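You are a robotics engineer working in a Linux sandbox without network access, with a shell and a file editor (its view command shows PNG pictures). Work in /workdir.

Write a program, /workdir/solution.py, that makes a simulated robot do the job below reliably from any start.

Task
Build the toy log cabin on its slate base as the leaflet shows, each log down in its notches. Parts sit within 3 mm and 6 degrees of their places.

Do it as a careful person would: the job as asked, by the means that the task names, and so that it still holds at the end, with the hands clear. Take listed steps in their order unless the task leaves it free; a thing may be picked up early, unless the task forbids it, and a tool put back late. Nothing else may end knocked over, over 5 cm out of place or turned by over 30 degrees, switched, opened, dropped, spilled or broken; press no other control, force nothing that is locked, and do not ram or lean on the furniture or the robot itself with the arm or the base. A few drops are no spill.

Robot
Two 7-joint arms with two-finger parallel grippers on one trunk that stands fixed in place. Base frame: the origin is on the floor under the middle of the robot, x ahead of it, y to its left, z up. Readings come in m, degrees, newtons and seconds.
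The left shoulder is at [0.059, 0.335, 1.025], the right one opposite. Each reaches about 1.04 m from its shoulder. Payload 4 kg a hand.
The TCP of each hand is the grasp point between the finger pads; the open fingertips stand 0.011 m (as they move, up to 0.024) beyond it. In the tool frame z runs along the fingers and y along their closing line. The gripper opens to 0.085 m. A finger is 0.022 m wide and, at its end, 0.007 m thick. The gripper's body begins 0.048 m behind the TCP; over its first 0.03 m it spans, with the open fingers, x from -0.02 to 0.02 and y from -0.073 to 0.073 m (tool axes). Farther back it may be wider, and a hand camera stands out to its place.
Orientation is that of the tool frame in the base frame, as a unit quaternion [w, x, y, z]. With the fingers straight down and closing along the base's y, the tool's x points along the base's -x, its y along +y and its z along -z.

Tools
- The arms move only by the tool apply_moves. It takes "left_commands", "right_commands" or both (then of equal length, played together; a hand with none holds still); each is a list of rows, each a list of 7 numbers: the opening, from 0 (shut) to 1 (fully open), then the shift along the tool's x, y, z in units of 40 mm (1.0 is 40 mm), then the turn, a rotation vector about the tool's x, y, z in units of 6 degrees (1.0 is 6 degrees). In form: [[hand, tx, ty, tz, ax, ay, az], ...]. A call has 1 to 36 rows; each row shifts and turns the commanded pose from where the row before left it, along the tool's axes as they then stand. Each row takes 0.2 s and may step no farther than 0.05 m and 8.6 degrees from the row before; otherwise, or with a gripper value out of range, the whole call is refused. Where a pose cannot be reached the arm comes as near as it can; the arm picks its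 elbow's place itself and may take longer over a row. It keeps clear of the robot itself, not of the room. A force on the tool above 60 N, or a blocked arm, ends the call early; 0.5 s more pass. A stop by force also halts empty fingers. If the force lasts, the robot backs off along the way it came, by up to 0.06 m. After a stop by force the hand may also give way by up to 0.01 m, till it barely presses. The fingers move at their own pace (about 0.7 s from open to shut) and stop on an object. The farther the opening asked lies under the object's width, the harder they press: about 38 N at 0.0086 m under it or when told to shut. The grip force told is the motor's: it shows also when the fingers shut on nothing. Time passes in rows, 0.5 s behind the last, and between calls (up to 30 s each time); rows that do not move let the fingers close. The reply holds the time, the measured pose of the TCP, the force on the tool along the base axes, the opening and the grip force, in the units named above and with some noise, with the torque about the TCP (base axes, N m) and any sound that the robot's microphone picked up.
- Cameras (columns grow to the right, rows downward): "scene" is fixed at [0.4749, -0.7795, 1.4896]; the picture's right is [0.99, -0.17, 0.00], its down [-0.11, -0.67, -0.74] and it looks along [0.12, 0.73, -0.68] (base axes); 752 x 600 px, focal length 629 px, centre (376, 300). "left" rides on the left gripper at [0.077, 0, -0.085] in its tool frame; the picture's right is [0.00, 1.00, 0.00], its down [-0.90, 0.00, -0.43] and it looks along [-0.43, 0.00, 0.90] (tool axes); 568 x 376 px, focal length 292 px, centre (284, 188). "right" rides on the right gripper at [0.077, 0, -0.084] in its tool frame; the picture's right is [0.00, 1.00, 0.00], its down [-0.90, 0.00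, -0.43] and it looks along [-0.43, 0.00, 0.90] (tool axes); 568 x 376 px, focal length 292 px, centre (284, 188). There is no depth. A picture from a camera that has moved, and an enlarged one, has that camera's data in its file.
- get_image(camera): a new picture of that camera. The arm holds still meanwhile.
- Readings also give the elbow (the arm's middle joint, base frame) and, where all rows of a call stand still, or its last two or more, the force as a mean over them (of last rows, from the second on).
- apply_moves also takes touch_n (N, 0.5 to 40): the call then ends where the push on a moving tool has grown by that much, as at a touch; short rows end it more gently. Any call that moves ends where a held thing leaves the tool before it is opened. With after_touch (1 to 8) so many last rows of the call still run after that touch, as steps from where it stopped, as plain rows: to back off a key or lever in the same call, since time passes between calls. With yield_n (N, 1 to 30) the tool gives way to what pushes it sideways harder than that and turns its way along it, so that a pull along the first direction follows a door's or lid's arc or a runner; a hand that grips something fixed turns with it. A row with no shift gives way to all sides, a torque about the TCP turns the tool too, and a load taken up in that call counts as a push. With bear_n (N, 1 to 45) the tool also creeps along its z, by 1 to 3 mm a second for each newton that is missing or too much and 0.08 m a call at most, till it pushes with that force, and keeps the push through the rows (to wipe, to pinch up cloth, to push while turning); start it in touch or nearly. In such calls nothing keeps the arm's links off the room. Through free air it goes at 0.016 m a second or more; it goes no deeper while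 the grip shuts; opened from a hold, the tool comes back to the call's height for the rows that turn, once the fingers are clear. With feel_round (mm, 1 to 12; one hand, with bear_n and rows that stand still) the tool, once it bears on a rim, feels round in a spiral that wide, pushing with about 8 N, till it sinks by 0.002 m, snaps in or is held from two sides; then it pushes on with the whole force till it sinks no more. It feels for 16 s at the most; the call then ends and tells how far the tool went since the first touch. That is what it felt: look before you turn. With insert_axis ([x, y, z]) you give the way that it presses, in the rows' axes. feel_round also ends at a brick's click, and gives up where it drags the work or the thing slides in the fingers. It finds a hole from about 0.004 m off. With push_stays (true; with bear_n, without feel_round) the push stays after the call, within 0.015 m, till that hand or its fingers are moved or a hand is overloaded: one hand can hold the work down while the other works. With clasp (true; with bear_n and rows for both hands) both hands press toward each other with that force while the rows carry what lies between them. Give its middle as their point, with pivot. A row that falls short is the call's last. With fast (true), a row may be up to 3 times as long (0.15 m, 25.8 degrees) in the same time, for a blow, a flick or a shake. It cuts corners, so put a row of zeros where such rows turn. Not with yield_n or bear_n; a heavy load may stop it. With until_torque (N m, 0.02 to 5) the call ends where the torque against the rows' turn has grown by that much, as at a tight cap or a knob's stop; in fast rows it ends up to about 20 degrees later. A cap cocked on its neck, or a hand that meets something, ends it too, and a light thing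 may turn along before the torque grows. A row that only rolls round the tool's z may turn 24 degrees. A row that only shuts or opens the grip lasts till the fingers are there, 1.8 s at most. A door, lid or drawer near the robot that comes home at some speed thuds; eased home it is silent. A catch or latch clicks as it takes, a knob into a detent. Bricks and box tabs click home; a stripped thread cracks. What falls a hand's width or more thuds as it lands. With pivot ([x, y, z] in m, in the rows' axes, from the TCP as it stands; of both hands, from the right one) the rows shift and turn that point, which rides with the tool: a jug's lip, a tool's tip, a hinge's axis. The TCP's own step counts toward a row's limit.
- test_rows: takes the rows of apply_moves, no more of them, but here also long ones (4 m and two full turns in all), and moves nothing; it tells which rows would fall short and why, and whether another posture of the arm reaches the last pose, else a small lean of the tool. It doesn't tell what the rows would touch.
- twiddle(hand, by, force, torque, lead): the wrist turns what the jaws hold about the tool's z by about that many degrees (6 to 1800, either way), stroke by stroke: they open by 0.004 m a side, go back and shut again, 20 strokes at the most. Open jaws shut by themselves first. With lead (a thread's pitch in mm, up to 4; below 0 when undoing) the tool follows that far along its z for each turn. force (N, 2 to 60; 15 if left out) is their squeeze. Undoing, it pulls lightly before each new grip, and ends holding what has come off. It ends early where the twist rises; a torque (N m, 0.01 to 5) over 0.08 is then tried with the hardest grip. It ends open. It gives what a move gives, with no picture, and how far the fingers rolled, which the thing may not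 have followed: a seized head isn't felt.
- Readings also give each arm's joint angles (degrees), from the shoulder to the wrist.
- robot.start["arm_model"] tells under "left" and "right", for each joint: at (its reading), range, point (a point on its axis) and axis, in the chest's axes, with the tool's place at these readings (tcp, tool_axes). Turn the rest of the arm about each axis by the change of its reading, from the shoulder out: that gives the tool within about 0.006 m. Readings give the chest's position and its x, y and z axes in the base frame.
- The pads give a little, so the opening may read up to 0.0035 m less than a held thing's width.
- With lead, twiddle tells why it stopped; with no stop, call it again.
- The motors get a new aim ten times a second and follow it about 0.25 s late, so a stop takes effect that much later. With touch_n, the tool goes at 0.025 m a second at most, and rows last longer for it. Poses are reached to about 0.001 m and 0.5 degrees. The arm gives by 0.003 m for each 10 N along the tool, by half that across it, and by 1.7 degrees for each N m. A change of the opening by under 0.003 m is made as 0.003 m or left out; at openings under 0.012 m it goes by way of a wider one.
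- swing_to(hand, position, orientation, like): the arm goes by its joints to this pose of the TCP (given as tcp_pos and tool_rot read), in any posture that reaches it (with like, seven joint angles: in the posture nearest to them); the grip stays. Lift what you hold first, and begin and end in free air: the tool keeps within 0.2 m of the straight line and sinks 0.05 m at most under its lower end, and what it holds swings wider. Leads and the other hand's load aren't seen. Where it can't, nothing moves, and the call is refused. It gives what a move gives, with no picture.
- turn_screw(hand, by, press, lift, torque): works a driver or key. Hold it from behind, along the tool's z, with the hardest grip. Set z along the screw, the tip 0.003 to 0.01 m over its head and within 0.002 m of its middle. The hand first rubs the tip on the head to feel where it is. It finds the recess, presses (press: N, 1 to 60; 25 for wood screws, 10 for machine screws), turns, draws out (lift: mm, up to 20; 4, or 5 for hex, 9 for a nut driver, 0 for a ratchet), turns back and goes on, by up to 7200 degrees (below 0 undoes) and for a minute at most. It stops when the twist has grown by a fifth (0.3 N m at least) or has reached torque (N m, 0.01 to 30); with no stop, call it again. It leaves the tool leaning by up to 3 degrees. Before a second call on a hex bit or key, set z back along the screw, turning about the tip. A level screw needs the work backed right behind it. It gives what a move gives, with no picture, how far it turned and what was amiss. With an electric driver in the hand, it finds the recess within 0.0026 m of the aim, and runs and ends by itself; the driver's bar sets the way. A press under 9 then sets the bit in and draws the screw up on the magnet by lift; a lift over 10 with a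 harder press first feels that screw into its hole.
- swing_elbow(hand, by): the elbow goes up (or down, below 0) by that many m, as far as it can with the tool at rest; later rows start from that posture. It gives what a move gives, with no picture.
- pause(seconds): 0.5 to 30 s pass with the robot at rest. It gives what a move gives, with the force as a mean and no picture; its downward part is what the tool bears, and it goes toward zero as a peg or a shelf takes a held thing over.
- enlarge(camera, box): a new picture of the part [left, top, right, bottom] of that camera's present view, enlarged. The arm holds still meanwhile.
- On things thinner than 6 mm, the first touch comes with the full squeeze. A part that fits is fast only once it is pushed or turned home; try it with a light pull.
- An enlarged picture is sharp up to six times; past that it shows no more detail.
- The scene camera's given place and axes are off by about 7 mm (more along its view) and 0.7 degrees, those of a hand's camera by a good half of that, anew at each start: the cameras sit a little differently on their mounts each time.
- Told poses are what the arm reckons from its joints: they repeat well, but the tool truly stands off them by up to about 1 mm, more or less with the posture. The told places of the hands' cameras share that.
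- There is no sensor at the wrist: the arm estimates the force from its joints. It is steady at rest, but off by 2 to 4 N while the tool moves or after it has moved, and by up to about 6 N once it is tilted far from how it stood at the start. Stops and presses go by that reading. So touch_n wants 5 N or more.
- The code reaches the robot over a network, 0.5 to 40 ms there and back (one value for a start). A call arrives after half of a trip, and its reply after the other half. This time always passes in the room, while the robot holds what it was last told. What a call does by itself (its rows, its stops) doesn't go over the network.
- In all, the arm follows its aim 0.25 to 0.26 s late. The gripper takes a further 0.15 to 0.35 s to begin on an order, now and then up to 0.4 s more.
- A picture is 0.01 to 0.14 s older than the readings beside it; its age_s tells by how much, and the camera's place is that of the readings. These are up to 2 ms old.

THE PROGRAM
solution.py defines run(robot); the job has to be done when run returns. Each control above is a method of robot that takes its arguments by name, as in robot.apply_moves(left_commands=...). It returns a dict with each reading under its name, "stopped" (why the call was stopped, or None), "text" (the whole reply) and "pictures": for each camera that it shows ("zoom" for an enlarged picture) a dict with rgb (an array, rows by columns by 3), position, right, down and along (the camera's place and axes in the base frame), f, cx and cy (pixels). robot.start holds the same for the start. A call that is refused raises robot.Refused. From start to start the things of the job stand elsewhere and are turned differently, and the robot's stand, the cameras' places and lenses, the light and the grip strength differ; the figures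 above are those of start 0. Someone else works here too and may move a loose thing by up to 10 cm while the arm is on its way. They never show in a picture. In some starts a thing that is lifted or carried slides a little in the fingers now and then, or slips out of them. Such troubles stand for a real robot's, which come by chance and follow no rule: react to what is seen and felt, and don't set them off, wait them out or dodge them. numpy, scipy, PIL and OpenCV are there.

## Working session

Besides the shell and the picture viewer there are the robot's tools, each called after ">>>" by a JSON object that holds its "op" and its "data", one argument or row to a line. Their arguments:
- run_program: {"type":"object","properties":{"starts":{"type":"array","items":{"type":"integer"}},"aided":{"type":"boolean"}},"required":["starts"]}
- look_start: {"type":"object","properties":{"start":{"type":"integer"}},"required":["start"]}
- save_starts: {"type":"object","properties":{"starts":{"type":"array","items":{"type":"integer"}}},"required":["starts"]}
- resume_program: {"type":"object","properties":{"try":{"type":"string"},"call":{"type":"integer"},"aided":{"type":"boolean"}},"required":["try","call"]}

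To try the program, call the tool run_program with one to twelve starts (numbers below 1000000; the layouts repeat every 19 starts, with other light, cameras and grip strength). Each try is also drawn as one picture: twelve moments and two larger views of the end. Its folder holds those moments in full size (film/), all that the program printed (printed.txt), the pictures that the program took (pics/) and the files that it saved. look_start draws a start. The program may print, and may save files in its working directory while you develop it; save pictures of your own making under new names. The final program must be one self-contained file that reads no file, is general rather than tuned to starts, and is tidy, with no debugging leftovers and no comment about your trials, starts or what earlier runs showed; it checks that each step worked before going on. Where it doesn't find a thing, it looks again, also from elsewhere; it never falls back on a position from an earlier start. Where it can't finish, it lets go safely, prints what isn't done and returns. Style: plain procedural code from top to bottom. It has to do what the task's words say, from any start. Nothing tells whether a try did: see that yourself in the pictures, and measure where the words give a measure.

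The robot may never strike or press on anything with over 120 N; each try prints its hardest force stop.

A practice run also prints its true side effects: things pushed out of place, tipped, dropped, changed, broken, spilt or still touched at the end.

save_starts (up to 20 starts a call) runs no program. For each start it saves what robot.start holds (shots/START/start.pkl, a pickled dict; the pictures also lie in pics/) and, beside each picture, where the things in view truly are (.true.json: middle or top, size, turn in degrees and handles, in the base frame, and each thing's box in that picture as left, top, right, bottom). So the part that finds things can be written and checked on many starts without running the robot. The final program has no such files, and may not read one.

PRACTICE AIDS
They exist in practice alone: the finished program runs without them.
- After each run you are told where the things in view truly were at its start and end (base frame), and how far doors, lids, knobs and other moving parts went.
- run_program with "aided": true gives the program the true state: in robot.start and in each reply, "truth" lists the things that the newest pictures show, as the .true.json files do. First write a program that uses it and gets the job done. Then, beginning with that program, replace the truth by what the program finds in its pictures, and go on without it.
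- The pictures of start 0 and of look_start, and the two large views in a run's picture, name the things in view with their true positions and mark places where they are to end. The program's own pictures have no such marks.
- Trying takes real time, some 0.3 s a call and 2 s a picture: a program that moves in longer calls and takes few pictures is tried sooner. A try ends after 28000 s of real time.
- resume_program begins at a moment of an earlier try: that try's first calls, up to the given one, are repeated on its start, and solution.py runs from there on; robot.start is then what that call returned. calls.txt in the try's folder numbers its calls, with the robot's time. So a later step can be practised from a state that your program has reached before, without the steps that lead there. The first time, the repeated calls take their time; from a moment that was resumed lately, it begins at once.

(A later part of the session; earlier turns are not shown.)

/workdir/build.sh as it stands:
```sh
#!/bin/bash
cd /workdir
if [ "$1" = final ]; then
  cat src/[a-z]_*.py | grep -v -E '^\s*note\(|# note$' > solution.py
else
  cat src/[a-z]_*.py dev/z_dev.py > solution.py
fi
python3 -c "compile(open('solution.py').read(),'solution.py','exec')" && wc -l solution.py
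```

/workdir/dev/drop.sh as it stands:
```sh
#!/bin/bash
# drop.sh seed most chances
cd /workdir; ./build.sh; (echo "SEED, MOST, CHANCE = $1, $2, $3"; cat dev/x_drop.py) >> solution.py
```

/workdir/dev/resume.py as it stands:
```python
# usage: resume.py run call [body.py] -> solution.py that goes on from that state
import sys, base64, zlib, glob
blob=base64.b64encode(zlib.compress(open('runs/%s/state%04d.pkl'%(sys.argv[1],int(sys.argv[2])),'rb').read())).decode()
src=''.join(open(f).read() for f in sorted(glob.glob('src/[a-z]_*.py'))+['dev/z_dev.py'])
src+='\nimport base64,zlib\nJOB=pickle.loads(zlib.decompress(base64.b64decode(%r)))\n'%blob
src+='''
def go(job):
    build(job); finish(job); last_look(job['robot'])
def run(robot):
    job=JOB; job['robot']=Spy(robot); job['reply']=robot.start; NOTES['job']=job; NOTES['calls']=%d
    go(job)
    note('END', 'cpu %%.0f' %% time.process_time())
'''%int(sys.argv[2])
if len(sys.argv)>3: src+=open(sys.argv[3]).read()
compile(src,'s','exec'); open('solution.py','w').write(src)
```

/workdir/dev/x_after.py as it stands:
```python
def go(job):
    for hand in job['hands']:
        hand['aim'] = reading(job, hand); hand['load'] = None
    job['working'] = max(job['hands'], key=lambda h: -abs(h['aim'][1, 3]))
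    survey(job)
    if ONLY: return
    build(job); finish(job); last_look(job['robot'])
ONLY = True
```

View /workdir/runs/032_start1/film.png

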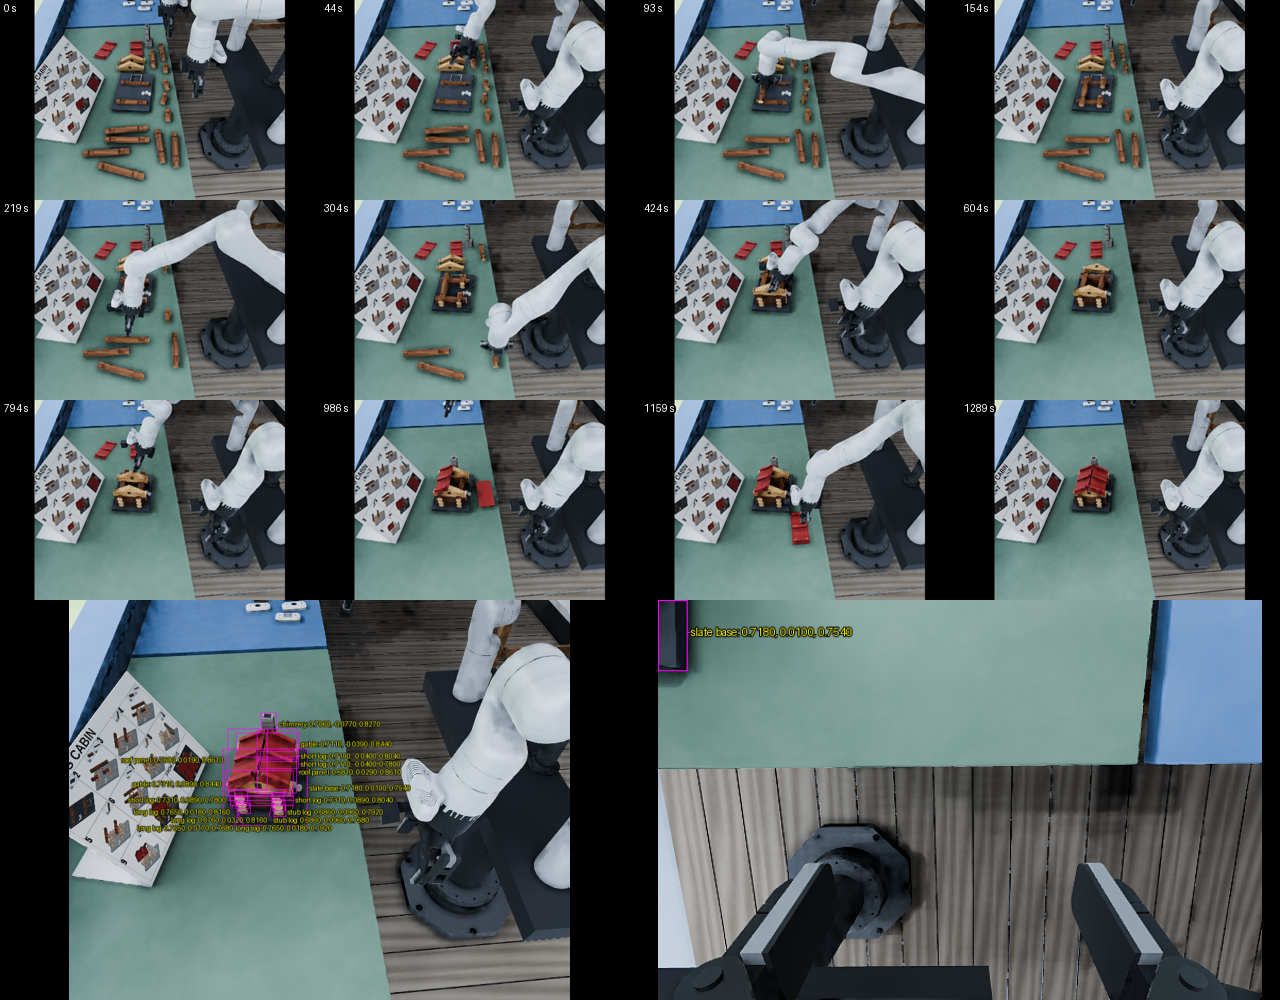

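>>> {"op": "resume_program", "data": {
  "try": "031_start5",
  "call": 587,
  "aided": true
}}

```text
start 5: the program ran to its end; ended at 1427 s after 111 calls; force stops 0; side effects: none; picture: runs/033_start5/film.png
truly, at the start (base frame, m): slate base middle [0.71, 0.056, 0.754], turned -93.0 degrees; long log middle [0.861, 0.434, 0.752], turned 18.0 degrees; stub log middle [0.542, 0.169, 0.752], turned -100.0 degrees; stub log middle [0.57, 0.084, 0.752], turned -84.0 degrees; short log middle [0.559, 0.343, 0.752], turned -97.0 degrees; short log middle [0.618, 0.296, 0.752], turned -89.0 degrees; long log middle [0.77, 0.337, 0.752], turned 3.0 degrees; stub log middle [0.555, -0.019, 0.752], turned -98.0 degrees; stub log middle [0.557, -0.118, 0.752], turned -92.0 degrees; short log middle [0.537, -0.245, 0.752], turned -97.0 degrees; short log middle [0.603, -0.256, 0.752], turned -98.0 degrees; long log middle [0.768, 0.275, 0.752], turned -4.0 degrees; long log middle [0.765, 0.224, 0.752], turned -1.0 degrees; gable middle [0.835, -0.138, 0.768], turned 5.0 degrees; gable middle [0.731, -0.204, 0.768], turned 0.0 degrees; chimney middle [0.547, -0.406, 0.811], turned -8.0 degrees
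truly, at the end (base frame, m): slate base middle [0.71, 0.056, 0.754], turned -93.0 degrees; long log middle [0.666, 0.073, 0.816], turned -93.0 degrees; short log middle [0.714, 0.136, 0.804], turned 177.0 degrees; short log middle [0.714, 0.136, 0.78], turned -2.0 degrees; long log middle [0.756, 0.069, 0.816], turned -93.0 degrees; long log middle [0.756, 0.069, 0.792], turned -93.0 degrees; long log middle [0.756, 0.069, 0.768], turned -93.0 degrees; gable middle [0.714, 0.136, 0.844], turned 178.0 degrees; gable middle [0.707, 0.006, 0.844], turned -3.0 degrees; chimney middle [0.707, -0.032, 0.827], turned -93.0 degrees; roof panel middle [0.671, 0.073, 0.861], turned -93.0 degrees; roof panel middle [0.75, 0.068, 0.861], turned -93.0 degrees
```

```bash
cd /workdir; grep -v '~' runs/033_start5/notes.txt | cut -c1-200; (cat dev/x_after.py; echo "ONLY=False") > /tmp/xa.py; python3 dev/resume.py 031_start6 406 /tmp/xa.py
```

```text
1176 PLAN front roof right 10.7 [6. 6. 6.] [  0.72  -0.07   0.89   3.02  40.29 -94.35] [  0.72  -0.07   0.89   3.02  40.29 -94.35] ASIDE 
1184 pre 0.88 tool [1.2 -0.1 0.1 -0.1 -0.2 -0.0] part [-0.0 -0.1 0.4 -1.0 -0.2 -0.0] #1
1190 grip 0.0792 [-0.4, -0.3, 0.3] [0.5 1.1 -0.2 -0.4 -0.1 0.8] 
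1192 stopped stopped in row 5 (right hand): the held thing left the tool; the commanded pose is now the measured one 
1192 LOST 0.0475 
1197 short [2.4 -0.2 -1.9 -0.2 -0.4 0.3] [-7.7, 29.8, -56.9, 97.5, 51.6, 55.9, -68.5] 
1235 short [-0.6 2.0 -2.5 0.4 -0.3 -0.5] [-74.0, 24.8, -82.2, 102.7, 30.0, 61.2, -16.6] 
1246 survey {'roof': 1} 0.74 
1275 STRAY roof [ 0.59  0.56  0.75 -0.66  0.59  0.38 -0.69] 0.86 [709.9 -65.9 826.9 -1.9 -117.2 134.7] #2
1275 PLAN front roof right 10.6 [6. 6. 6.] [  0.71  -0.07   0.9    1.68  52.   -91.88] [  0.71  -0.07   0.9    1.68  52.   -91.88] ASIDE 
1283 pre 0.89 tool [1.6 -0.1 -0.5 -0.0 -0.3 0.1] part [0.0 -0.0 0.5 1.0 -0.0 0.0] #3
1288 grip 0.0792 [-0.7, -0.7, 0.3] [-0.1 0.3 0.1 -0.1 -0.0 0.6] 
1296 ASIDE roof [596.5 -208.5 743.3 1.0 -8.3 179.4] 
1301 aside 0.0851 
1322 short [0.3 -2.1 2.1 0.6 -0.2 -0.5] [0.7, 49.9, -50.0, 59.8, 54.5, 66.8, -47.7] 
1342 short [-1.2 2.0 -2.1 0.2 -0.2 -0.6] [-74.6, 25.7, -83.4, 102.9, 30.9, 61.4, -17.4] 
1353 survey {} 0.7397 
1353 PLAN front roof right 1.5 [6. 6. 6.] [ 0.59 -0.23  0.77 10.   -0.15 -0.88] [ 0.66  0.07  0.88 37.96 -1.64 -2.47]  
1368 pre 0.96 tool [-0.2 -0.0 0.9 -0.0 0.0 0.1] part [-0.0 -0.0 -0.0 -0.0 0.0 0.0] #4
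1375 grip 0.0121 [-1.5, -1.5, 1.6] [-0.5 0.4 0.5 -0.0 -0.8 0.3] 
1379 short [2.9 -0.5 2.6 -0.2 -0.7 0.3] [29.3, 45.4, -39.1, 78.6, 69.7, 62.2, -93.1] 
1380 load 1 0.81 0.81 tool [-0.6 -0.2 -0.4 -0.1 0.0 -0.1] grip [-0.2 0.2 -0.1 -0.1 -0.1 -0.2] #5
1383 load 1 0.78 0.92 tool [-0.5 -0.4 -0.5 -0.1 0.0 -0.1] grip [0.1 -0.0 0.0 -0.0 -0.0 -0.0] #6
1386 ready [-1.5 -0.2  9.1] [27.7, 54.0, -36.0, 72.5, 73.6, 56.8, -91.4] 
1387 touch [-2.2 -0.3  1.1] [-2.1, -0.5, 2.6] 
1387 held [1.5 0.0 1.5 -0.3 0.5 -0.8] [-2.1, -0.5, 2.6] 
1391 seat front roof [0.5 -0.2 0.4 0.5 -0.1 -0.5] worst 1.50 
1391 confirm 0.94 #7
1407 short [-2.1 -1.7 -2.5 -0.0 -0.7 0.3] [-74.6, 29.9, -88.1, 102.5, 36.0, 64.9, -22.2] 
1412 short [2.4 -0.3 1.9 0.4 0.3 -0.3] [-12.0, 38.6, -41.2, 89.3, 32.4, 34.1, -99.6] 
1425 short [-1.8 2.5 -3.1 0.3 -0.5 -0.5] [-74.0, 25.3, -82.9, 102.6, 30.6, 61.8, -17.3] 
1426 END cpu 44 
```

>>> {"op": "resume_program", "data": {
  "try": "031_start6",
  "call": 406,
  "aided": true
}}

```text
start 6: the program ran to its end; ended at 952 s after 82 calls; force stops 0; side effects: none; picture: runs/034_start6/film.png
truly, at the start (base frame, m): slate base middle [0.717, 0.035, 0.754], turned -101.0 degrees; long log middle [0.734, 0.455, 0.752], turned -4.0 degrees; stub log middle [0.559, 0.196, 0.752], turned -76.0 degrees; stub log middle [0.539, 0.069, 0.752], turned -86.0 degrees; short log middle [0.557, 0.338, 0.752], turned -87.0 degrees; short log middle [0.629, 0.311, 0.752], turned -84.0 degrees; long log middle [0.807, 0.339, 0.752], turned -2.0 degrees; stub log middle [0.551, -0.018, 0.752], turned -66.0 degrees; stub log middle [0.551, -0.118, 0.752], turned -82.0 degrees; short log middle [0.55, -0.258, 0.752], turned -79.0 degrees; short log middle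 [0.615, -0.265, 0.752], turned -91.0 degrees; long log middle [0.785, 0.281, 0.752], turned -2.0 degrees; long log middle [0.78, 0.227, 0.752], turned -3.0 degrees; gable middle [0.717, -0.154, 0.768], turned 3.0 degrees; gable middle [0.754, -0.202, 0.768], turned 1.0 degrees; chimney middle [0.576, -0.39, 0.811], turned 4.0 degrees
truly, at the end (base frame, m): slate base middle [0.717, 0.035, 0.754], turned -101.0 degrees; long log middle [0.676, 0.059, 0.816], turned -101.0 degrees; stub log middle [0.689, 0.122, 0.768], turned -101.0 degrees; stub log middle [0.689, 0.122, 0.792], turned -102.0 degrees; short log middle [0.732, 0.114, 0.804], turned -11.0 degrees; short log middle [0.733, 0.114, 0.78], turned -11.0 degrees; long log middle [0.764, 0.041, 0.816], turned -101.0 degrees; stub log middle [0.663, -0.005, 0.768], turned -101.0 degrees; stub log middle [0.663, -0.004, 0.792], turned -101.0 degrees; short log middle [0.707, -0.014, 0.78], turned -11.0 degrees; short log middle [0.707, -0.013, 0.804], turned -11.0 degrees; long log middle [0.764, 0.041, 0.792], turned -101.0 degrees; long log middle [0.764, 0.041, 0.768], turned -101.0 degrees; gable middle [0.733, 0.114, 0.844], turned -12.0 degrees; gable middle [0.707, -0.014, 0.844], turned -12.0 degrees; chimney middle [0.7, -0.051, 0.827], turned -101.0 degrees
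```

```bash
cd /workdir; grep -v '~' runs/034_start6/notes.txt | cut -c1-200; grep final runs/033_start5/notes.txt | cut -c1-120
```

```text
 821 survey {} 0.7408 
 821 PLAN front roof 
 880 survey {} 0.7408 
 880 PLAN front roof 
 939 survey {} 0.7408 
 939 PLAN front roof 
 952 END cpu 30 
1426 ~final lower back long log seen [-0.5 3.3 -0.0 -0.0 -0.1 2.0] true [ 0.1  0.4 -0. ] (-93.0, 0) 
1426 ~final lower left stub log seen [-0.1 0.9 -0.0 0.0 -0.0 0.1] true [] [] 
1426 ~final lower right stub log seen [-0.3 0.4 -0.0 -0.0 0.0 -0.3] true [] [] 
1426 ~final lower left short log seen [-0.2 0.0 -0.0 -0.0 -0.1 0.7] true [0.6 0.1 0. ] (-2.0, 0) 
1426 ~final lower right short log seen [-0.6 0.2 -0.1 -0.0 -0.1 -0.4] true [ 0.1 -0.  -0. ] (177.0, 0) 
1426 ~final upper back long log seen [-0.1 0.4 -0.0 -0.0 0.0 -0.3] true [ 0.1  0.4 -0. ] (-93.0, 0) 
1426 ~final upper left stub log seen [-0.4 0.8 -0.0 0.0 -0.1 0.4] true [] [] 
1426 ~final upper right stub log seen [-0.2 -0.2 -0.0 -0.0 0.0 1.7] true [] [] 
1426 ~final upper left short log seen [0.9 0.3 0.0 -0.0 -0.1 -0.7] true [0.6 0.1 0. ] (177.0, 180) 
1426 ~final upper right short log seen [0.3 -0.3 -0.0 -0.0 0.0 -0.0] true [ 0.1 -0.  -0. ] (177.0, 0) 
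1426 ~final top back long log seen [-0.4 2.3 0.0 0.0 -0.1 0.8] true [ 0.1  0.4 -0. ] (-93.0, 0) 
1426 ~final top front long log seen [0.1 0.5 -0.2 -0.0 -0.1 -0.3] true [-0.1  0.3  0. ] (-93.0, 0) 
1426 ~final left gable seen [0.6 -0.1 0.2 0.1 0.3 -0.0] true [ 0.6  0.1 -0.5] (178.0, 0) 
1426 ~final right gable seen [-1.1 0.3 0.2 -0.1 0.7 -0.0] true [-0.9 -0.1 -0.5] (-3.0, 0) 
1426 ~final stone chimney seen [0.4 1.3 0.2 0.2 0.0 -0.2] true [ 0.4  0.7 -0.1] (-93.0, 0) 
1426 ~final back roof seen [-0.1 -0.8 0.5 0.3 -0.0 -0.6] true [-0.  -1.3  0.2] (-93.0, 28) 
1426 ~final front roof seen [0.3 -0.2 0.4 0.4 -0.3 -0.6] true [ 0.2 -0.3  0.3] (-93.0, 28) 
```

View /workdir/runs/034_start6/film.png

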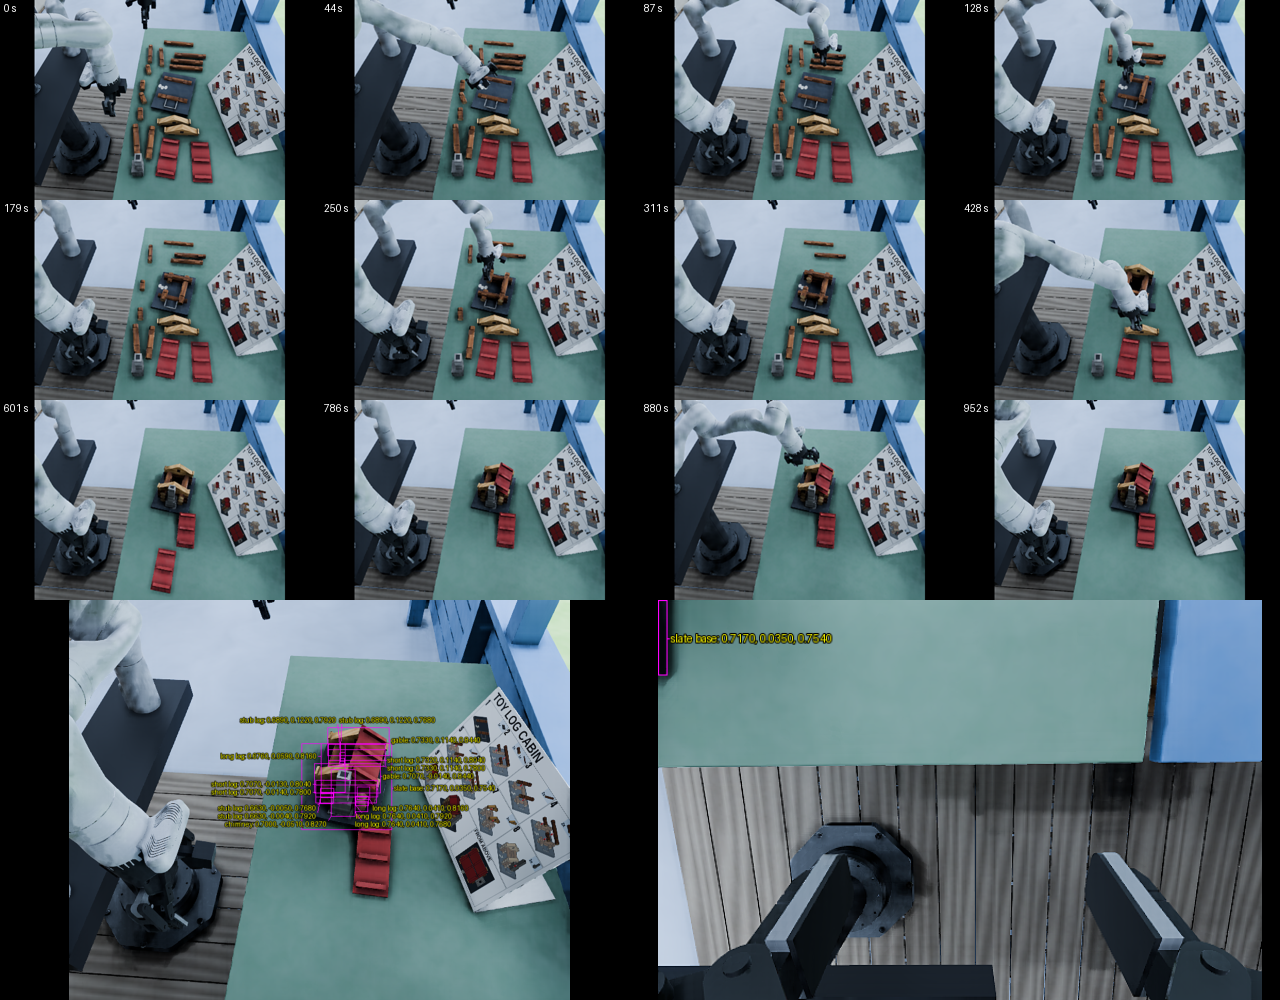

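```bash
cd /workdir; (cat /tmp/xa.py; echo "JOB['loose']=[]") > /tmp/xb.py; python3 dev/resume.py 031_start6 406 /tmp/xb.py
```

```text
(no output)
```

>>> {"op": "resume_program", "data": {
  "try": "031_start6",
  "call": 406,
  "aided": true
}}

```text
start 6: the program ran to its end; ended at 905 s after 59 calls; force stops 0; side effects: none; picture: runs/035_start6/film.png
truly, at the start (base frame, m): slate base middle [0.717, 0.035, 0.754], turned -101.0 degrees; long log middle [0.734, 0.455, 0.752], turned -4.0 degrees; stub log middle [0.559, 0.196, 0.752], turned -76.0 degrees; stub log middle [0.539, 0.069, 0.752], turned -86.0 degrees; short log middle [0.557, 0.338, 0.752], turned -87.0 degrees; short log middle [0.629, 0.311, 0.752], turned -84.0 degrees; long log middle [0.807, 0.339, 0.752], turned -2.0 degrees; stub log middle [0.551, -0.018, 0.752], turned -66.0 degrees; stub log middle [0.551, -0.118, 0.752], turned -82.0 degrees; short log middle [0.55, -0.258, 0.752], turned -79.0 degrees; short log middle [0.615, -0.265, 0.752], turned -91.0 degrees; long log middle [0.785, 0.281, 0.752], turned -2.0 degrees; long log middle [0.78, 0.227, 0.752], turned -3.0 degrees; gable middle [0.717, -0.154, 0.768], turned 3.0 degrees; gable middle [0.754, -0.202, 0.768], turned 1.0 degrees; chimney middle [0.576, -0.39, 0.811], turned 4.0 degrees
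truly, at the end (base frame, m): slate base middle [0.717, 0.035, 0.754], turned -101.0 degrees; long log middle [0.676, 0.059, 0.816], turned -101.0 degrees; short log middle [0.732, 0.114, 0.804], turned -11.0 degrees; short log middle [0.733, 0.114, 0.78], turned -11.0 degrees; long log middle [0.764, 0.041, 0.816], turned -101.0 degrees; stub log middle [0.663, -0.005, 0.768], turned -101.0 degrees; stub log middle [0.663, -0.004, 0.792], turned -101.0 degrees; short log middle [0.707, -0.014, 0.78], turned -11.0 degrees; short log middle [0.707, -0.013, 0.804], turned -11.0 degrees; long log middle [0.764, 0.041, 0.792], turned -101.0 degrees; long log middle [0.764, 0.041, 0.768], turned -101.0 degrees; gable middle [0.733, 0.114, 0.844], turned -12.0 degrees; gable middle [0.707, -0.014, 0.844], turned -12.0 degrees; chimney middle [0.7, -0.051, 0.827], turned -101.0 degrees; roof panel middle [0.759, 0.042, 0.861], turned -101.0 degrees; roof panel middle [0.681, 0.057, 0.861], turned -101.0 degrees
```

```bash
cd /workdir; grep -v '~' runs/035_start6/notes.txt | cut -c1-200; cat dev/x_drop.py
```

```text
 821 survey {'roof': 1} 0.7407 
 821 SKIP view False 0.0 [  0.71  -0.14   0.86  43.66 -22.    -0.  ] 
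 844 SKIP view False 0.0 [  0.74  -0.14   0.88  28.66 -22.    -0.  ] 
 848 STRAY roof [ 0.92  0.92  0.92  0.92  0.92  0.94 -0.71] 0.94 [777.2 -188.3 750.5 5.2 -0.2 -4.1] #1
 848 PLAN front roof right 1.3 [6. 6. 6.] [ 0.77 -0.19  0.78 15.36  4.04 -4.8 ] [  0.66   0.06   0.88  42.18  -8.37 -11.23]  
 853 pre 0.95 tool [-0.3 -0.7 -0.3 -0.2 0.1 0.1] part [0.1 -0.0 -0.0 0.1 -0.1 -0.1] #2
 858 grip 0.0119 [-0.7, 0.0, 0.3] [-0.5 0.1 0.4 0.2 -0.1 0.2] 
 863 load 1 0.90 0.82 tool [-0.3 -0.6 0.6 -0.0 -0.0 -0.0] grip [0.0 0.0 0.3 -0.6 -0.3 -0.1] #3
 866 load 1 0.90 0.90 tool [-0.6 -0.6 0.4 -0.0 -0.0 -0.0] grip [0.1 -0.0 0.0 -0.0 -0.0 -0.0] #4
 868 ready [-1.4  0.1  8.9] [80.1, 82.0, 96.6, 75.6, -72.5, 57.0, -17.3] 
 869 touch [-1.3  0.2  0.8] [-0.1, 0.5, -0.9] 
 869 held [1.3 -0.2 0.8 -0.1 0.0 -0.0] [-0.1, 0.5, -0.9] 
 873 seat front roof [-0.0 -0.1 0.1 0.2 -0.1 -0.0] worst 0.65 
 873 confirm 0.96 #5
 905 END cpu 27 
_travel = travel
DROPS = {'rng': None, 'n': 0, 'last': None}
def travel(job, hand, goal):
    if DROPS['rng'] is None: DROPS['rng'] = np.random.default_rng(SEED + int(np.asarray(job['robot'].start['pictures']['left']['rgb'], int).sum()))
    rng = DROPS['rng']
    near = hand['load'] and np.linalg.norm((goal - hand['aim'])[:2, 3]) < 0.1
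    if not hand['load'] or near or DROPS['n'] >= MOST or DROPS['last'] is hand['load'] or rng.random() > CHANCE.get(hand['load']['kind'], CHANCE['log']):
        DROPS['last'] = hand['load']
        return _travel(job, hand, goal)
    route = low_route(job, hand, goal); k = int(rng.integers(2, len(route) + 1)); DROPS['n'] += 1
    path = [hand['aim']]
    for g in route[:k + 2]: path += between(hand, path[-1], g, 0.045)
    path += path[-1:] * 4
    ch = np.array([offset(A, B) for A, B in zip(path, path[1:])])[:36]
    rows = np.c_[np.zeros(len(ch)), ch[:, :3] / 0.04, np.degrees(ch[:, 3:]) / 6]
    rows[max(1, len(rows) - 7):, 0] = min(1, (hand['size'] + 0.012) / 0.085)
    job['reply'] = job['robot'].apply_moves(**{hand['name'] + '_commands': rows.tolist()}); hand['aim'] = path[len(rows)]
    note('LOST test', hand['load']['kind'], k, len(route), bearing(hand, hand['aim']).round(2))
    follow(job, hand, [shifted(hand['aim'], [0, 0, 0.03])]) if False else None
    hand['opening'] = min(0.085, hand['size'] + 0.012); job['reply'] = job['robot'].pause(seconds=0.5)
    return False
```

```bash
cd /workdir; dev/drop.sh 11 3 "{'log':0.0,'gable':0.1,'roof':0.8,'chimney':0.4}"
```

```text
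1689 solution.py
```

>>> {"op": "run_program", "data": {
  "starts": [0,2,4,7,11,13,15,17],
  "aided": true
}}

```text
start 0: the program ran to its end; ended at 1039 s after 500 calls; force stops 0; side effects: none; picture: runs/036_start0/film.png
truly, at the start (base frame, m): slate base middle [0.71, 0.047, 0.754], turned -100.0 degrees; long log middle [0.753, 0.459, 0.752], turned 21.0 degrees; stub log middle [0.558, 0.169, 0.752], turned -99.0 degrees; stub log middle [0.553, 0.07, 0.752], turned -111.0 degrees; short log middle [0.552, 0.309, 0.752], turned -94.0 degrees; short log middle [0.611, 0.337, 0.752], turned -85.0 degrees; long log middle [0.745, 0.377, 0.752], turned -1.0 degrees; stub log middle [0.56, -0.013, 0.752], turned -95.0 degrees; stub log middle [0.537, -0.129, 0.752], turned -80.0 degrees; short log middle [0.543, -0.257, 0.752], turned -100.0 degrees; short log middle [0.612, -0.251, 0.752], turned -91.0 degrees; long log middle [0.77, 0.277, 0.752], turned 4.0 degrees; long log middle [0.765, 0.224, 0.752], turned -1.0 degrees; gable middle [0.741, -0.161, 0.768], turned 5.0 degrees; gable middle [0.789, -0.211, 0.768], turned -1.0 degrees; chimney middle [0.601, -0.396, 0.811], turned -11.0 degrees
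truly, at the end (base frame, m): slate base middle [0.71, 0.047, 0.754], turned -100.0 degrees; long log middle [0.668, 0.071, 0.816], turned 80.0 degrees; stub log middle [0.657, 0.006, 0.768], turned -100.0 degrees; short log middle [0.724, 0.126, 0.804], turned -10.0 degrees; short log middle [0.724, 0.126, 0.78], turned -10.0 degrees; long log middle [0.757, 0.054, 0.816], turned -100.0 degrees; stub log middle [0.656, 0.007, 0.792], turned -100.0 degrees; short log middle [0.701, -0.002, 0.804], turned 170.0 degrees; short log middle [0.701, -0.001, 0.78], turned -11.0 degrees; long log middle [0.757, 0.054, 0.792], turned -100.0 degrees; long log middle [0.757, 0.054, 0.768], turned -100.0 degrees; gable middle [0.724, 0.126, 0.844], turned -10.0 degrees; gable middle [0.701, -0.001, 0.844], turned -11.0 degrees; chimney middle [0.695, -0.04, 0.827], turned -100.0 degrees; roof panel middle [0.674, 0.069, 0.861], turned 80.0 degrees; roof panel middle [0.752, 0.056, 0.861], turned -100.0 degrees
The cabin is built, and all parts were seen in their places.

start 2: the program ran to its end; ended at 1152 s after 557 calls; force stops 0; side effects: none; picture: runs/036_start2/film.png
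truly, at the start (base frame, m): slate base middle [0.709, 0.046, 0.754], turned -96.0 degrees; long log middle [0.812, 0.434, 0.752], turned 0.0 degrees; stub log middle [0.539, 0.178, 0.752], turned -83.0 degrees; stub log middle [0.533, 0.081, 0.752], turned -94.0 degrees; short log middle [0.557, 0.318, 0.752], turned -88.0 degrees; short log middle [0.61, 0.308, 0.752], turned -93.0 degrees; long log middle [0.79, 0.353, 0.752], turned 12.0 degrees; stub log middle [0.552, -0.001, 0.752], turned -81.0 degrees; stub log middle [0.545, -0.093, 0.752], turned -82.0 degrees; short log middle [0.529, -0.254, 0.752], turned -86.0 degrees; short log middle [0.614, -0.253, 0.752], turned -96.0 degrees; long log middle [0.756, 0.276, 0.752], turned 4.0 degrees; long log middle [0.759, 0.22, 0.752], turned -1.0 degrees; gable middle [0.791, -0.13, 0.768], turned -6.0 degrees; gable middle [0.769, -0.227, 0.768], turned 3.0 degrees; chimney middle [0.564, -0.446, 0.811], turned 9.0 degrees
truly, at the end (base frame, m): slate base middle [0.709, 0.046, 0.754], turned -96.0 degrees; stub log middle [0.673, 0.13, 0.768], turned -96.0 degrees; stub log middle [0.674, 0.131, 0.792], turned -97.0 degrees; short log middle [0.719, 0.126, 0.804], turned -7.0 degrees; short log middle [0.718, 0.126, 0.78], turned -6.0 degrees; long log middle [0.755, 0.057, 0.816], turned -97.0 degrees; short log middle [0.703, -0.003, 0.804], turned -7.0 degrees; long log middle [0.756, 0.056, 0.792], turned -97.0 degrees; long log middle [0.756, 0.056, 0.768], turned -96.0 degrees; gable middle [0.719, 0.126, 0.844], turned 173.0 degrees; gable middle [0.703, -0.002, 0.844], turned -8.0 degrees; chimney middle [0.7, -0.042, 0.827], turned -96.0 degrees; roof panel middle [0.671, 0.065, 0.861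], turned 83.0 degrees; roof panel middle [0.75, 0.057, 0.861], turned -97.0 degrees
The cabin is built, and all parts were seen in their places.

start 4: the program ran to its end; ended at 922 s after 454 calls; force stops 0; side effects: none; picture: runs/036_start4/film.png
truly, at the start (base frame, m): slate base middle [0.703, 0.054, 0.754], turned -95.0 degrees; long log middle [0.849, 0.444, 0.752], turned 12.0 degrees; stub log middle [0.543, 0.164, 0.752], turned -79.0 degrees; stub log middle [0.537, 0.075, 0.752], turned -66.0 degrees; short log middle [0.528, 0.342, 0.752], turned -91.0 degrees; short log middle [0.589, 0.316, 0.752], turned -97.0 degrees; long log middle [0.743, 0.339, 0.752], turned 1.0 degrees; stub log middle [0.528, -0.038, 0.752], turned -81.0 degrees; stub log middle [0.557, -0.123, 0.752], turned -106.0 degrees; short log middle [0.564, -0.288, 0.752], turned -92.0 degrees; short log middle [0.615, -0.265, 0.752], turned -91.0 degrees; long log middle [0.774, 0.281, 0.752], turned 1.0 degrees; long log middle [0.769, 0.228, 0.752], turned 2.0 degrees; gable middle [0.728, -0.155, 0.768], turned 1.0 degrees; gable middle [0.753, -0.226, 0.768], turned -2.0 degrees; chimney middle [0.595, -0.423, 0.811], turned -3.0 degrees
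truly, at the end (base frame, m): slate base middle [0.703, 0.054, 0.754], turned -95.0 degrees; long log middle [0.66, 0.073, 0.816], turned -94.0 degrees; short log middle [0.71, 0.134, 0.804], turned -4.0 degrees; short log middle [0.711, 0.134, 0.78], turned 176.0 degrees; long log middle [0.75, 0.065, 0.816], turned -95.0 degrees; short log middle [0.699, 0.005, 0.804], turned -5.0 degrees; short log middle [0.7, 0.005, 0.78], turned -5.0 degrees; long log middle [0.75, 0.066, 0.792], turned -95.0 degrees; long log middle [0.75, 0.066, 0.768], turned -95.0 degrees; gable middle [0.71, 0.134, 0.844], turned -5.0 degrees; gable middle [0.7, 0.004, 0.844], turned -5.0 degrees; chimney middle [0.697, -0.033, 0.827], turned -94.0 degrees; roof panel middle [0.745, 0.066, 0.861], turned -95.0 degrees; roof panel middle [0.666, 0.072, 0.86], turned -95.0 degrees
The cabin is built, and all parts were seen in their places.

start 7: the program ran to its end; ended at 565 s after 306 calls; force stops 0; side effects: none; picture: runs/036_start7/film.png
truly, at the start (base frame, m): slate base middle [0.763, 0.029, 0.754], turned -71.0 degrees; long log middle [0.773, 0.439, 0.752], turned -8.0 degrees; stub log middle [0.553, 0.173, 0.752], turned -88.0 degrees; stub log middle [0.587, 0.073, 0.752], turned -104.0 degrees; short log middle [0.547, 0.377, 0.752], turned -83.0 degrees; short log middle [0.621, 0.375, 0.752], turned -90.0 degrees; long log middle [0.782, 0.37, 0.752], turned 7.0 degrees; stub log middle [0.551, -0.03, 0.752], turned -107.0 degrees; stub log middle [0.585, -0.13, 0.752], turned -61.0 degrees; short log middle [0.561, -0.267, 0.752], turned -86.0 degrees; short log middle [0.615, -0.275, 0.752], turned -89.0 degrees; long log middle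 [0.771, 0.29, 0.752], turned -6.0 degrees; long log middle [0.771, 0.223, 0.752], turned -3.0 degrees; gable middle [0.755, -0.164, 0.768], turned -8.0 degrees; gable middle [0.731, -0.228, 0.768], turned -4.0 degrees; chimney middle [0.572, -0.411, 0.811], turned 16.0 degrees
truly, at the end (base frame, m): slate base middle [0.763, 0.029, 0.754], turned -71.0 degrees; long log middle [0.716, 0.029, 0.816], turned -71.0 degrees; stub log middle [0.694, 0.091, 0.792], turned -71.0 degrees; stub log middle [0.694, 0.09, 0.768], turned -70.0 degrees; short log middle [0.736, 0.105, 0.804], turned -161.0 degrees; short log middle [0.736, 0.105, 0.78], turned -161.0 degrees; long log middle [0.8, 0.059, 0.816], turned -70.0 degrees; short log middle [0.779, -0.018, 0.804], turned -161.0 degrees; short log middle [0.779, -0.018, 0.78], turned -161.0 degrees; long log middle [0.8, 0.059, 0.792], turned -71.0 degrees; long log middle [0.801, 0.058, 0.768], turned -71.0 degrees; gable middle [0.736, 0.104, 0.844], turned 20.0 degrees; gable middle [0.779, -0.017, 0.844], turned 20.0 degrees; chimney middle [0.792, -0.053, 0.827], turned -71.0 degrees; roof panel middle [0.72, 0.031, 0.86], turned -70.0 degrees; roof panel middle [0.795, 0.056, 0.861], turned -70.0 degrees
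The cabin is built, and all parts were seen in their places.

start 11: the program ran to its end; ended at 593 s after 272 calls; force stops 0; side effects: none; picture: runs/036_start11/film.png
truly, at the start (base frame, m): slate base middle [0.748, 0.04, 0.754], turned -85.0 degrees; long log middle [0.756, 0.422, 0.752], turned -11.0 degrees; stub log middle [0.527, 0.185, 0.752], turned -88.0 degrees; stub log middle [0.532, 0.063, 0.752], turned -97.0 degrees; short log middle [0.551, 0.377, 0.752], turned -99.0 degrees; short log middle [0.612, 0.332, 0.752], turned -92.0 degrees; long log middle [0.754, 0.346, 0.752], turned -4.0 degrees; stub log middle [0.533, -0.026, 0.752], turned -95.0 degrees; stub log middle [0.53, -0.132, 0.752], turned -93.0 degrees; short log middle [0.551, -0.264, 0.752], turned -104.0 degrees; short log middle [0.616, -0.262, 0.752], turned -93.0 degrees; long log middle [0.757, 0.283, 0.752], turned -2.0 degrees; long log middle [0.752, 0.227, 0.752], turned 6.0 degrees; gable middle [0.755, -0.158, 0.768], turned 5.0 degrees; gable middle [0.735, -0.235, 0.768], turned 0.0 degrees; chimney middle [0.585, -0.399, 0.811], turned 30.0 degrees
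truly, at the end (base frame, m): 
Not built in: top back long log, top front long log, left gable, right gable, stone chimney, back roof, front roof

start 13: the program ran to its end; ended at 1422 s after 679 calls; force stops 0; side effects: none; picture: runs/036_start13/film.png
truly, at the start (base frame, m): slate base middle [0.701, 0.048, 0.754], turned -94.0 degrees; long log middle [0.853, 0.428, 0.752], turned 4.0 degrees; stub log middle [0.54, 0.161, 0.752], turned -82.0 degrees; stub log middle [0.532, 0.072, 0.752], turned -95.0 degrees; short log middle [0.546, 0.326, 0.752], turned -101.0 degrees; short log middle [0.616, 0.358, 0.752], turned -94.0 degrees; long log middle [0.79, 0.34, 0.752], turned -2.0 degrees; stub log middle [0.567, -0.018, 0.752], turned -94.0 degrees; stub log middle [0.56, -0.167, 0.752], turned -90.0 degrees; short log middle [0.53, -0.31, 0.752], turned -88.0 degrees; short log middle [0.62, -0.253, 0.752], turned -85.0 degrees; long log middle [0.762, 0.279, 0.752], turned 4.0 degrees; long log middle [0.777, 0.22, 0.752], turned -2.0 degrees; gable middle [0.776, -0.151, 0.768], turned 3.0 degrees; gable middle [0.775, -0.229, 0.768], turned 6.0 degrees; chimney middle [0.603, -0.417, 0.811], turned -34.0 degrees
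truly, at the end (base frame, m): slate base middle [0.701, 0.048, 0.754], turned -94.0 degrees; long log middle [0.657, 0.066, 0.816], turned -94.0 degrees; short log middle [0.707, 0.128, 0.78], turned 176.0 degrees; short log middle [0.706, 0.128, 0.804], turned 176.0 degrees; long log middle [0.746, 0.06, 0.816], turned -94.0 degrees; stub log middle [0.653, 0.002, 0.768], turned -94.0 degrees; stub log middle [0.653, 0.001, 0.792], turned -94.0 degrees; short log middle [0.698, -0.001, 0.804], turned -4.0 degrees; short log middle [0.698, -0.001, 0.78], turned -4.0 degrees; long log middle [0.747, 0.061, 0.792], turned -94.0 degrees; long log middle [0.747, 0.06, 0.768], turned -94.0 degrees; gable middle [0.707, 0.129, 0.844], turned -4.0 degrees; gable middle [0.698, -0.001, 0.844], turned -4.0 degrees; chimney middle [0.696, -0.039, 0.827], turned -94.0 degrees; roof panel middle [0.742, 0.06, 0.861], turned -94.0 degrees; roof panel middle [0.663, 0.065, 0.86], turned -94.0 degrees
The cabin is built, and all parts were seen in their places.

start 15: the program ran to its end; ended at 1184 s after 553 calls; force stops 0; side effects: cabin roof on the floor; picture: runs/036_start15/film.png
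truly, at the start (base frame, m): slate base middle [0.757, 0.009, 0.754], turned -88.0 degrees; long log middle [0.766, 0.423, 0.752], turned -6.0 degrees; stub log middle [0.539, 0.159, 0.752], turned -95.0 degrees; stub log middle [0.605, 0.11, 0.752], turned -91.0 degrees; short log middle [0.562, 0.376, 0.752], turned -86.0 degrees; short log middle [0.627, 0.316, 0.752], turned -89.0 degrees; long log middle [0.768, 0.356, 0.752], turned 9.0 degrees; stub log middle [0.61, 0.0, 0.752], turned -115.0 degrees; stub log middle [0.574, -0.095, 0.752], turned -104.0 degrees; short log middle [0.547, -0.25, 0.752], turned -90.0 degrees; short log middle [0.607, -0.281, 0.752], turned -80.0 degrees; long log middle [0.781, 0.283, 0.752], turned 4.0 degrees; long log middle [0.732, 0.197, 0.752], turned -8.0 degrees; gable middle [0.749, -0.157, 0.768], turned 1.0 degrees; gable middle [0.784, -0.229, 0.768], turned 1.0 degrees; chimney middle [0.592, -0.434, 0.811], turned 33.0 degrees
truly, at the end (base frame, m): slate base middle [0.757, 0.009, 0.754], turned -88.0 degrees; long log middle [0.712, 0.024, 0.816], turned -89.0 degrees; stub log middle [0.71, 0.088, 0.792], turned -88.0 degrees; stub log middle [0.71, 0.088, 0.768], turned -88.0 degrees; short log middle [0.755, 0.09, 0.804], turned 1.0 degrees; short log middle [0.755, 0.089, 0.78], turned -178.0 degrees; long log middle [0.802, 0.026, 0.816], turned -89.0 degrees; stub log middle [0.714, -0.041, 0.768], turned -88.0 degrees; stub log middle [0.714, -0.042, 0.792], turned -88.0 degrees; short log middle [0.759, -0.04, 0.804], turned -178.0 degrees; short log middle [0.759, -0.04, 0.78], turned 1.0 degrees; long log middle [0.802, 0.026, 0.792], turned -88.0 degrees; long log middle [0.802, 0.025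, 0.768], turned -88.0 degrees; gable middle [0.756, 0.091, 0.844], turned 1.0 degrees; gable middle [0.757, -0.041, 0.844], turned 1.0 degrees; chimney middle [0.76, -0.078, 0.827], turned -89.0 degrees
A part has fallen and cannot be found. It may lie on the cabin, where the hand would sweep it along.
Not built in: back roof, front roof

start 17: the program ran to its end; ended at 1188 s after 576 calls; force stops 0; side effects: none; picture: runs/036_start17/film.png
truly, at the start (base frame, m): slate base middle [0.732, 0.035, 0.754], turned -78.0 degrees; long log middle [0.713, 0.461, 0.752], turned 14.0 degrees; stub log middle [0.548, 0.176, 0.752], turned -108.0 degrees; stub log middle [0.574, 0.089, 0.752], turned -98.0 degrees; short log middle [0.537, 0.336, 0.752], turned -89.0 degrees; short log middle [0.618, 0.323, 0.752], turned -94.0 degrees; long log middle [0.756, 0.344, 0.752], turned 5.0 degrees; stub log middle [0.568, -0.019, 0.752], turned -102.0 degrees; stub log middle [0.555, -0.106, 0.752], turned -84.0 degrees; short log middle [0.54, -0.256, 0.752], turned -82.0 degrees; short log middle [0.619, -0.236, 0.752], turned -88.0 degrees; long log middle [0.767, 0.275, 0.752], turned 2.0 degrees; long log middle [0.753, 0.221, 0.752], turned -4.0 degrees; gable middle [0.762, -0.165, 0.768], turned -7.0 degrees; gable middle [0.733, -0.23, 0.768], turned 2.0 degrees; chimney middle [0.534, -0.401, 0.811], turned -1.0 degrees
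truly, at the end (base frame, m): slate base middle [0.732, 0.035, 0.754], turned -78.0 degrees; long log middle [0.685, 0.04, 0.816], turned -78.0 degrees; stub log middle [0.672, 0.103, 0.792], turned -78.0 degrees; stub log middle [0.672, 0.103, 0.768], turned -78.0 degrees; short log middle [0.716, 0.113, 0.804], turned -168.0 degrees; short log middle [0.716, 0.113, 0.78], turned -168.0 degrees; long log middle [0.773, 0.059, 0.816], turned -78.0 degrees; stub log middle [0.699, -0.023, 0.792], turned -79.0 degrees; stub log middle [0.699, -0.023, 0.768], turned -78.0 degrees; short log middle [0.743, -0.013, 0.804], turned -168.0 degrees; short log middle [0.743, -0.014, 0.78], turned -168.0 degrees; long log middle [0.774, 0.059, 0.792], turned -78.0 degrees; long log middle [0.774, 0.058, 0.768], turned -78.0 degrees; gable middle [0.716, 0.114, 0.844], turned 12.0 degrees; gable middle [0.743, -0.013, 0.844], turned 12.0 degrees; chimney middle [0.75, -0.049, 0.827], turned -78.0 degrees
The cabin is built, and all parts were seen in their places.
```

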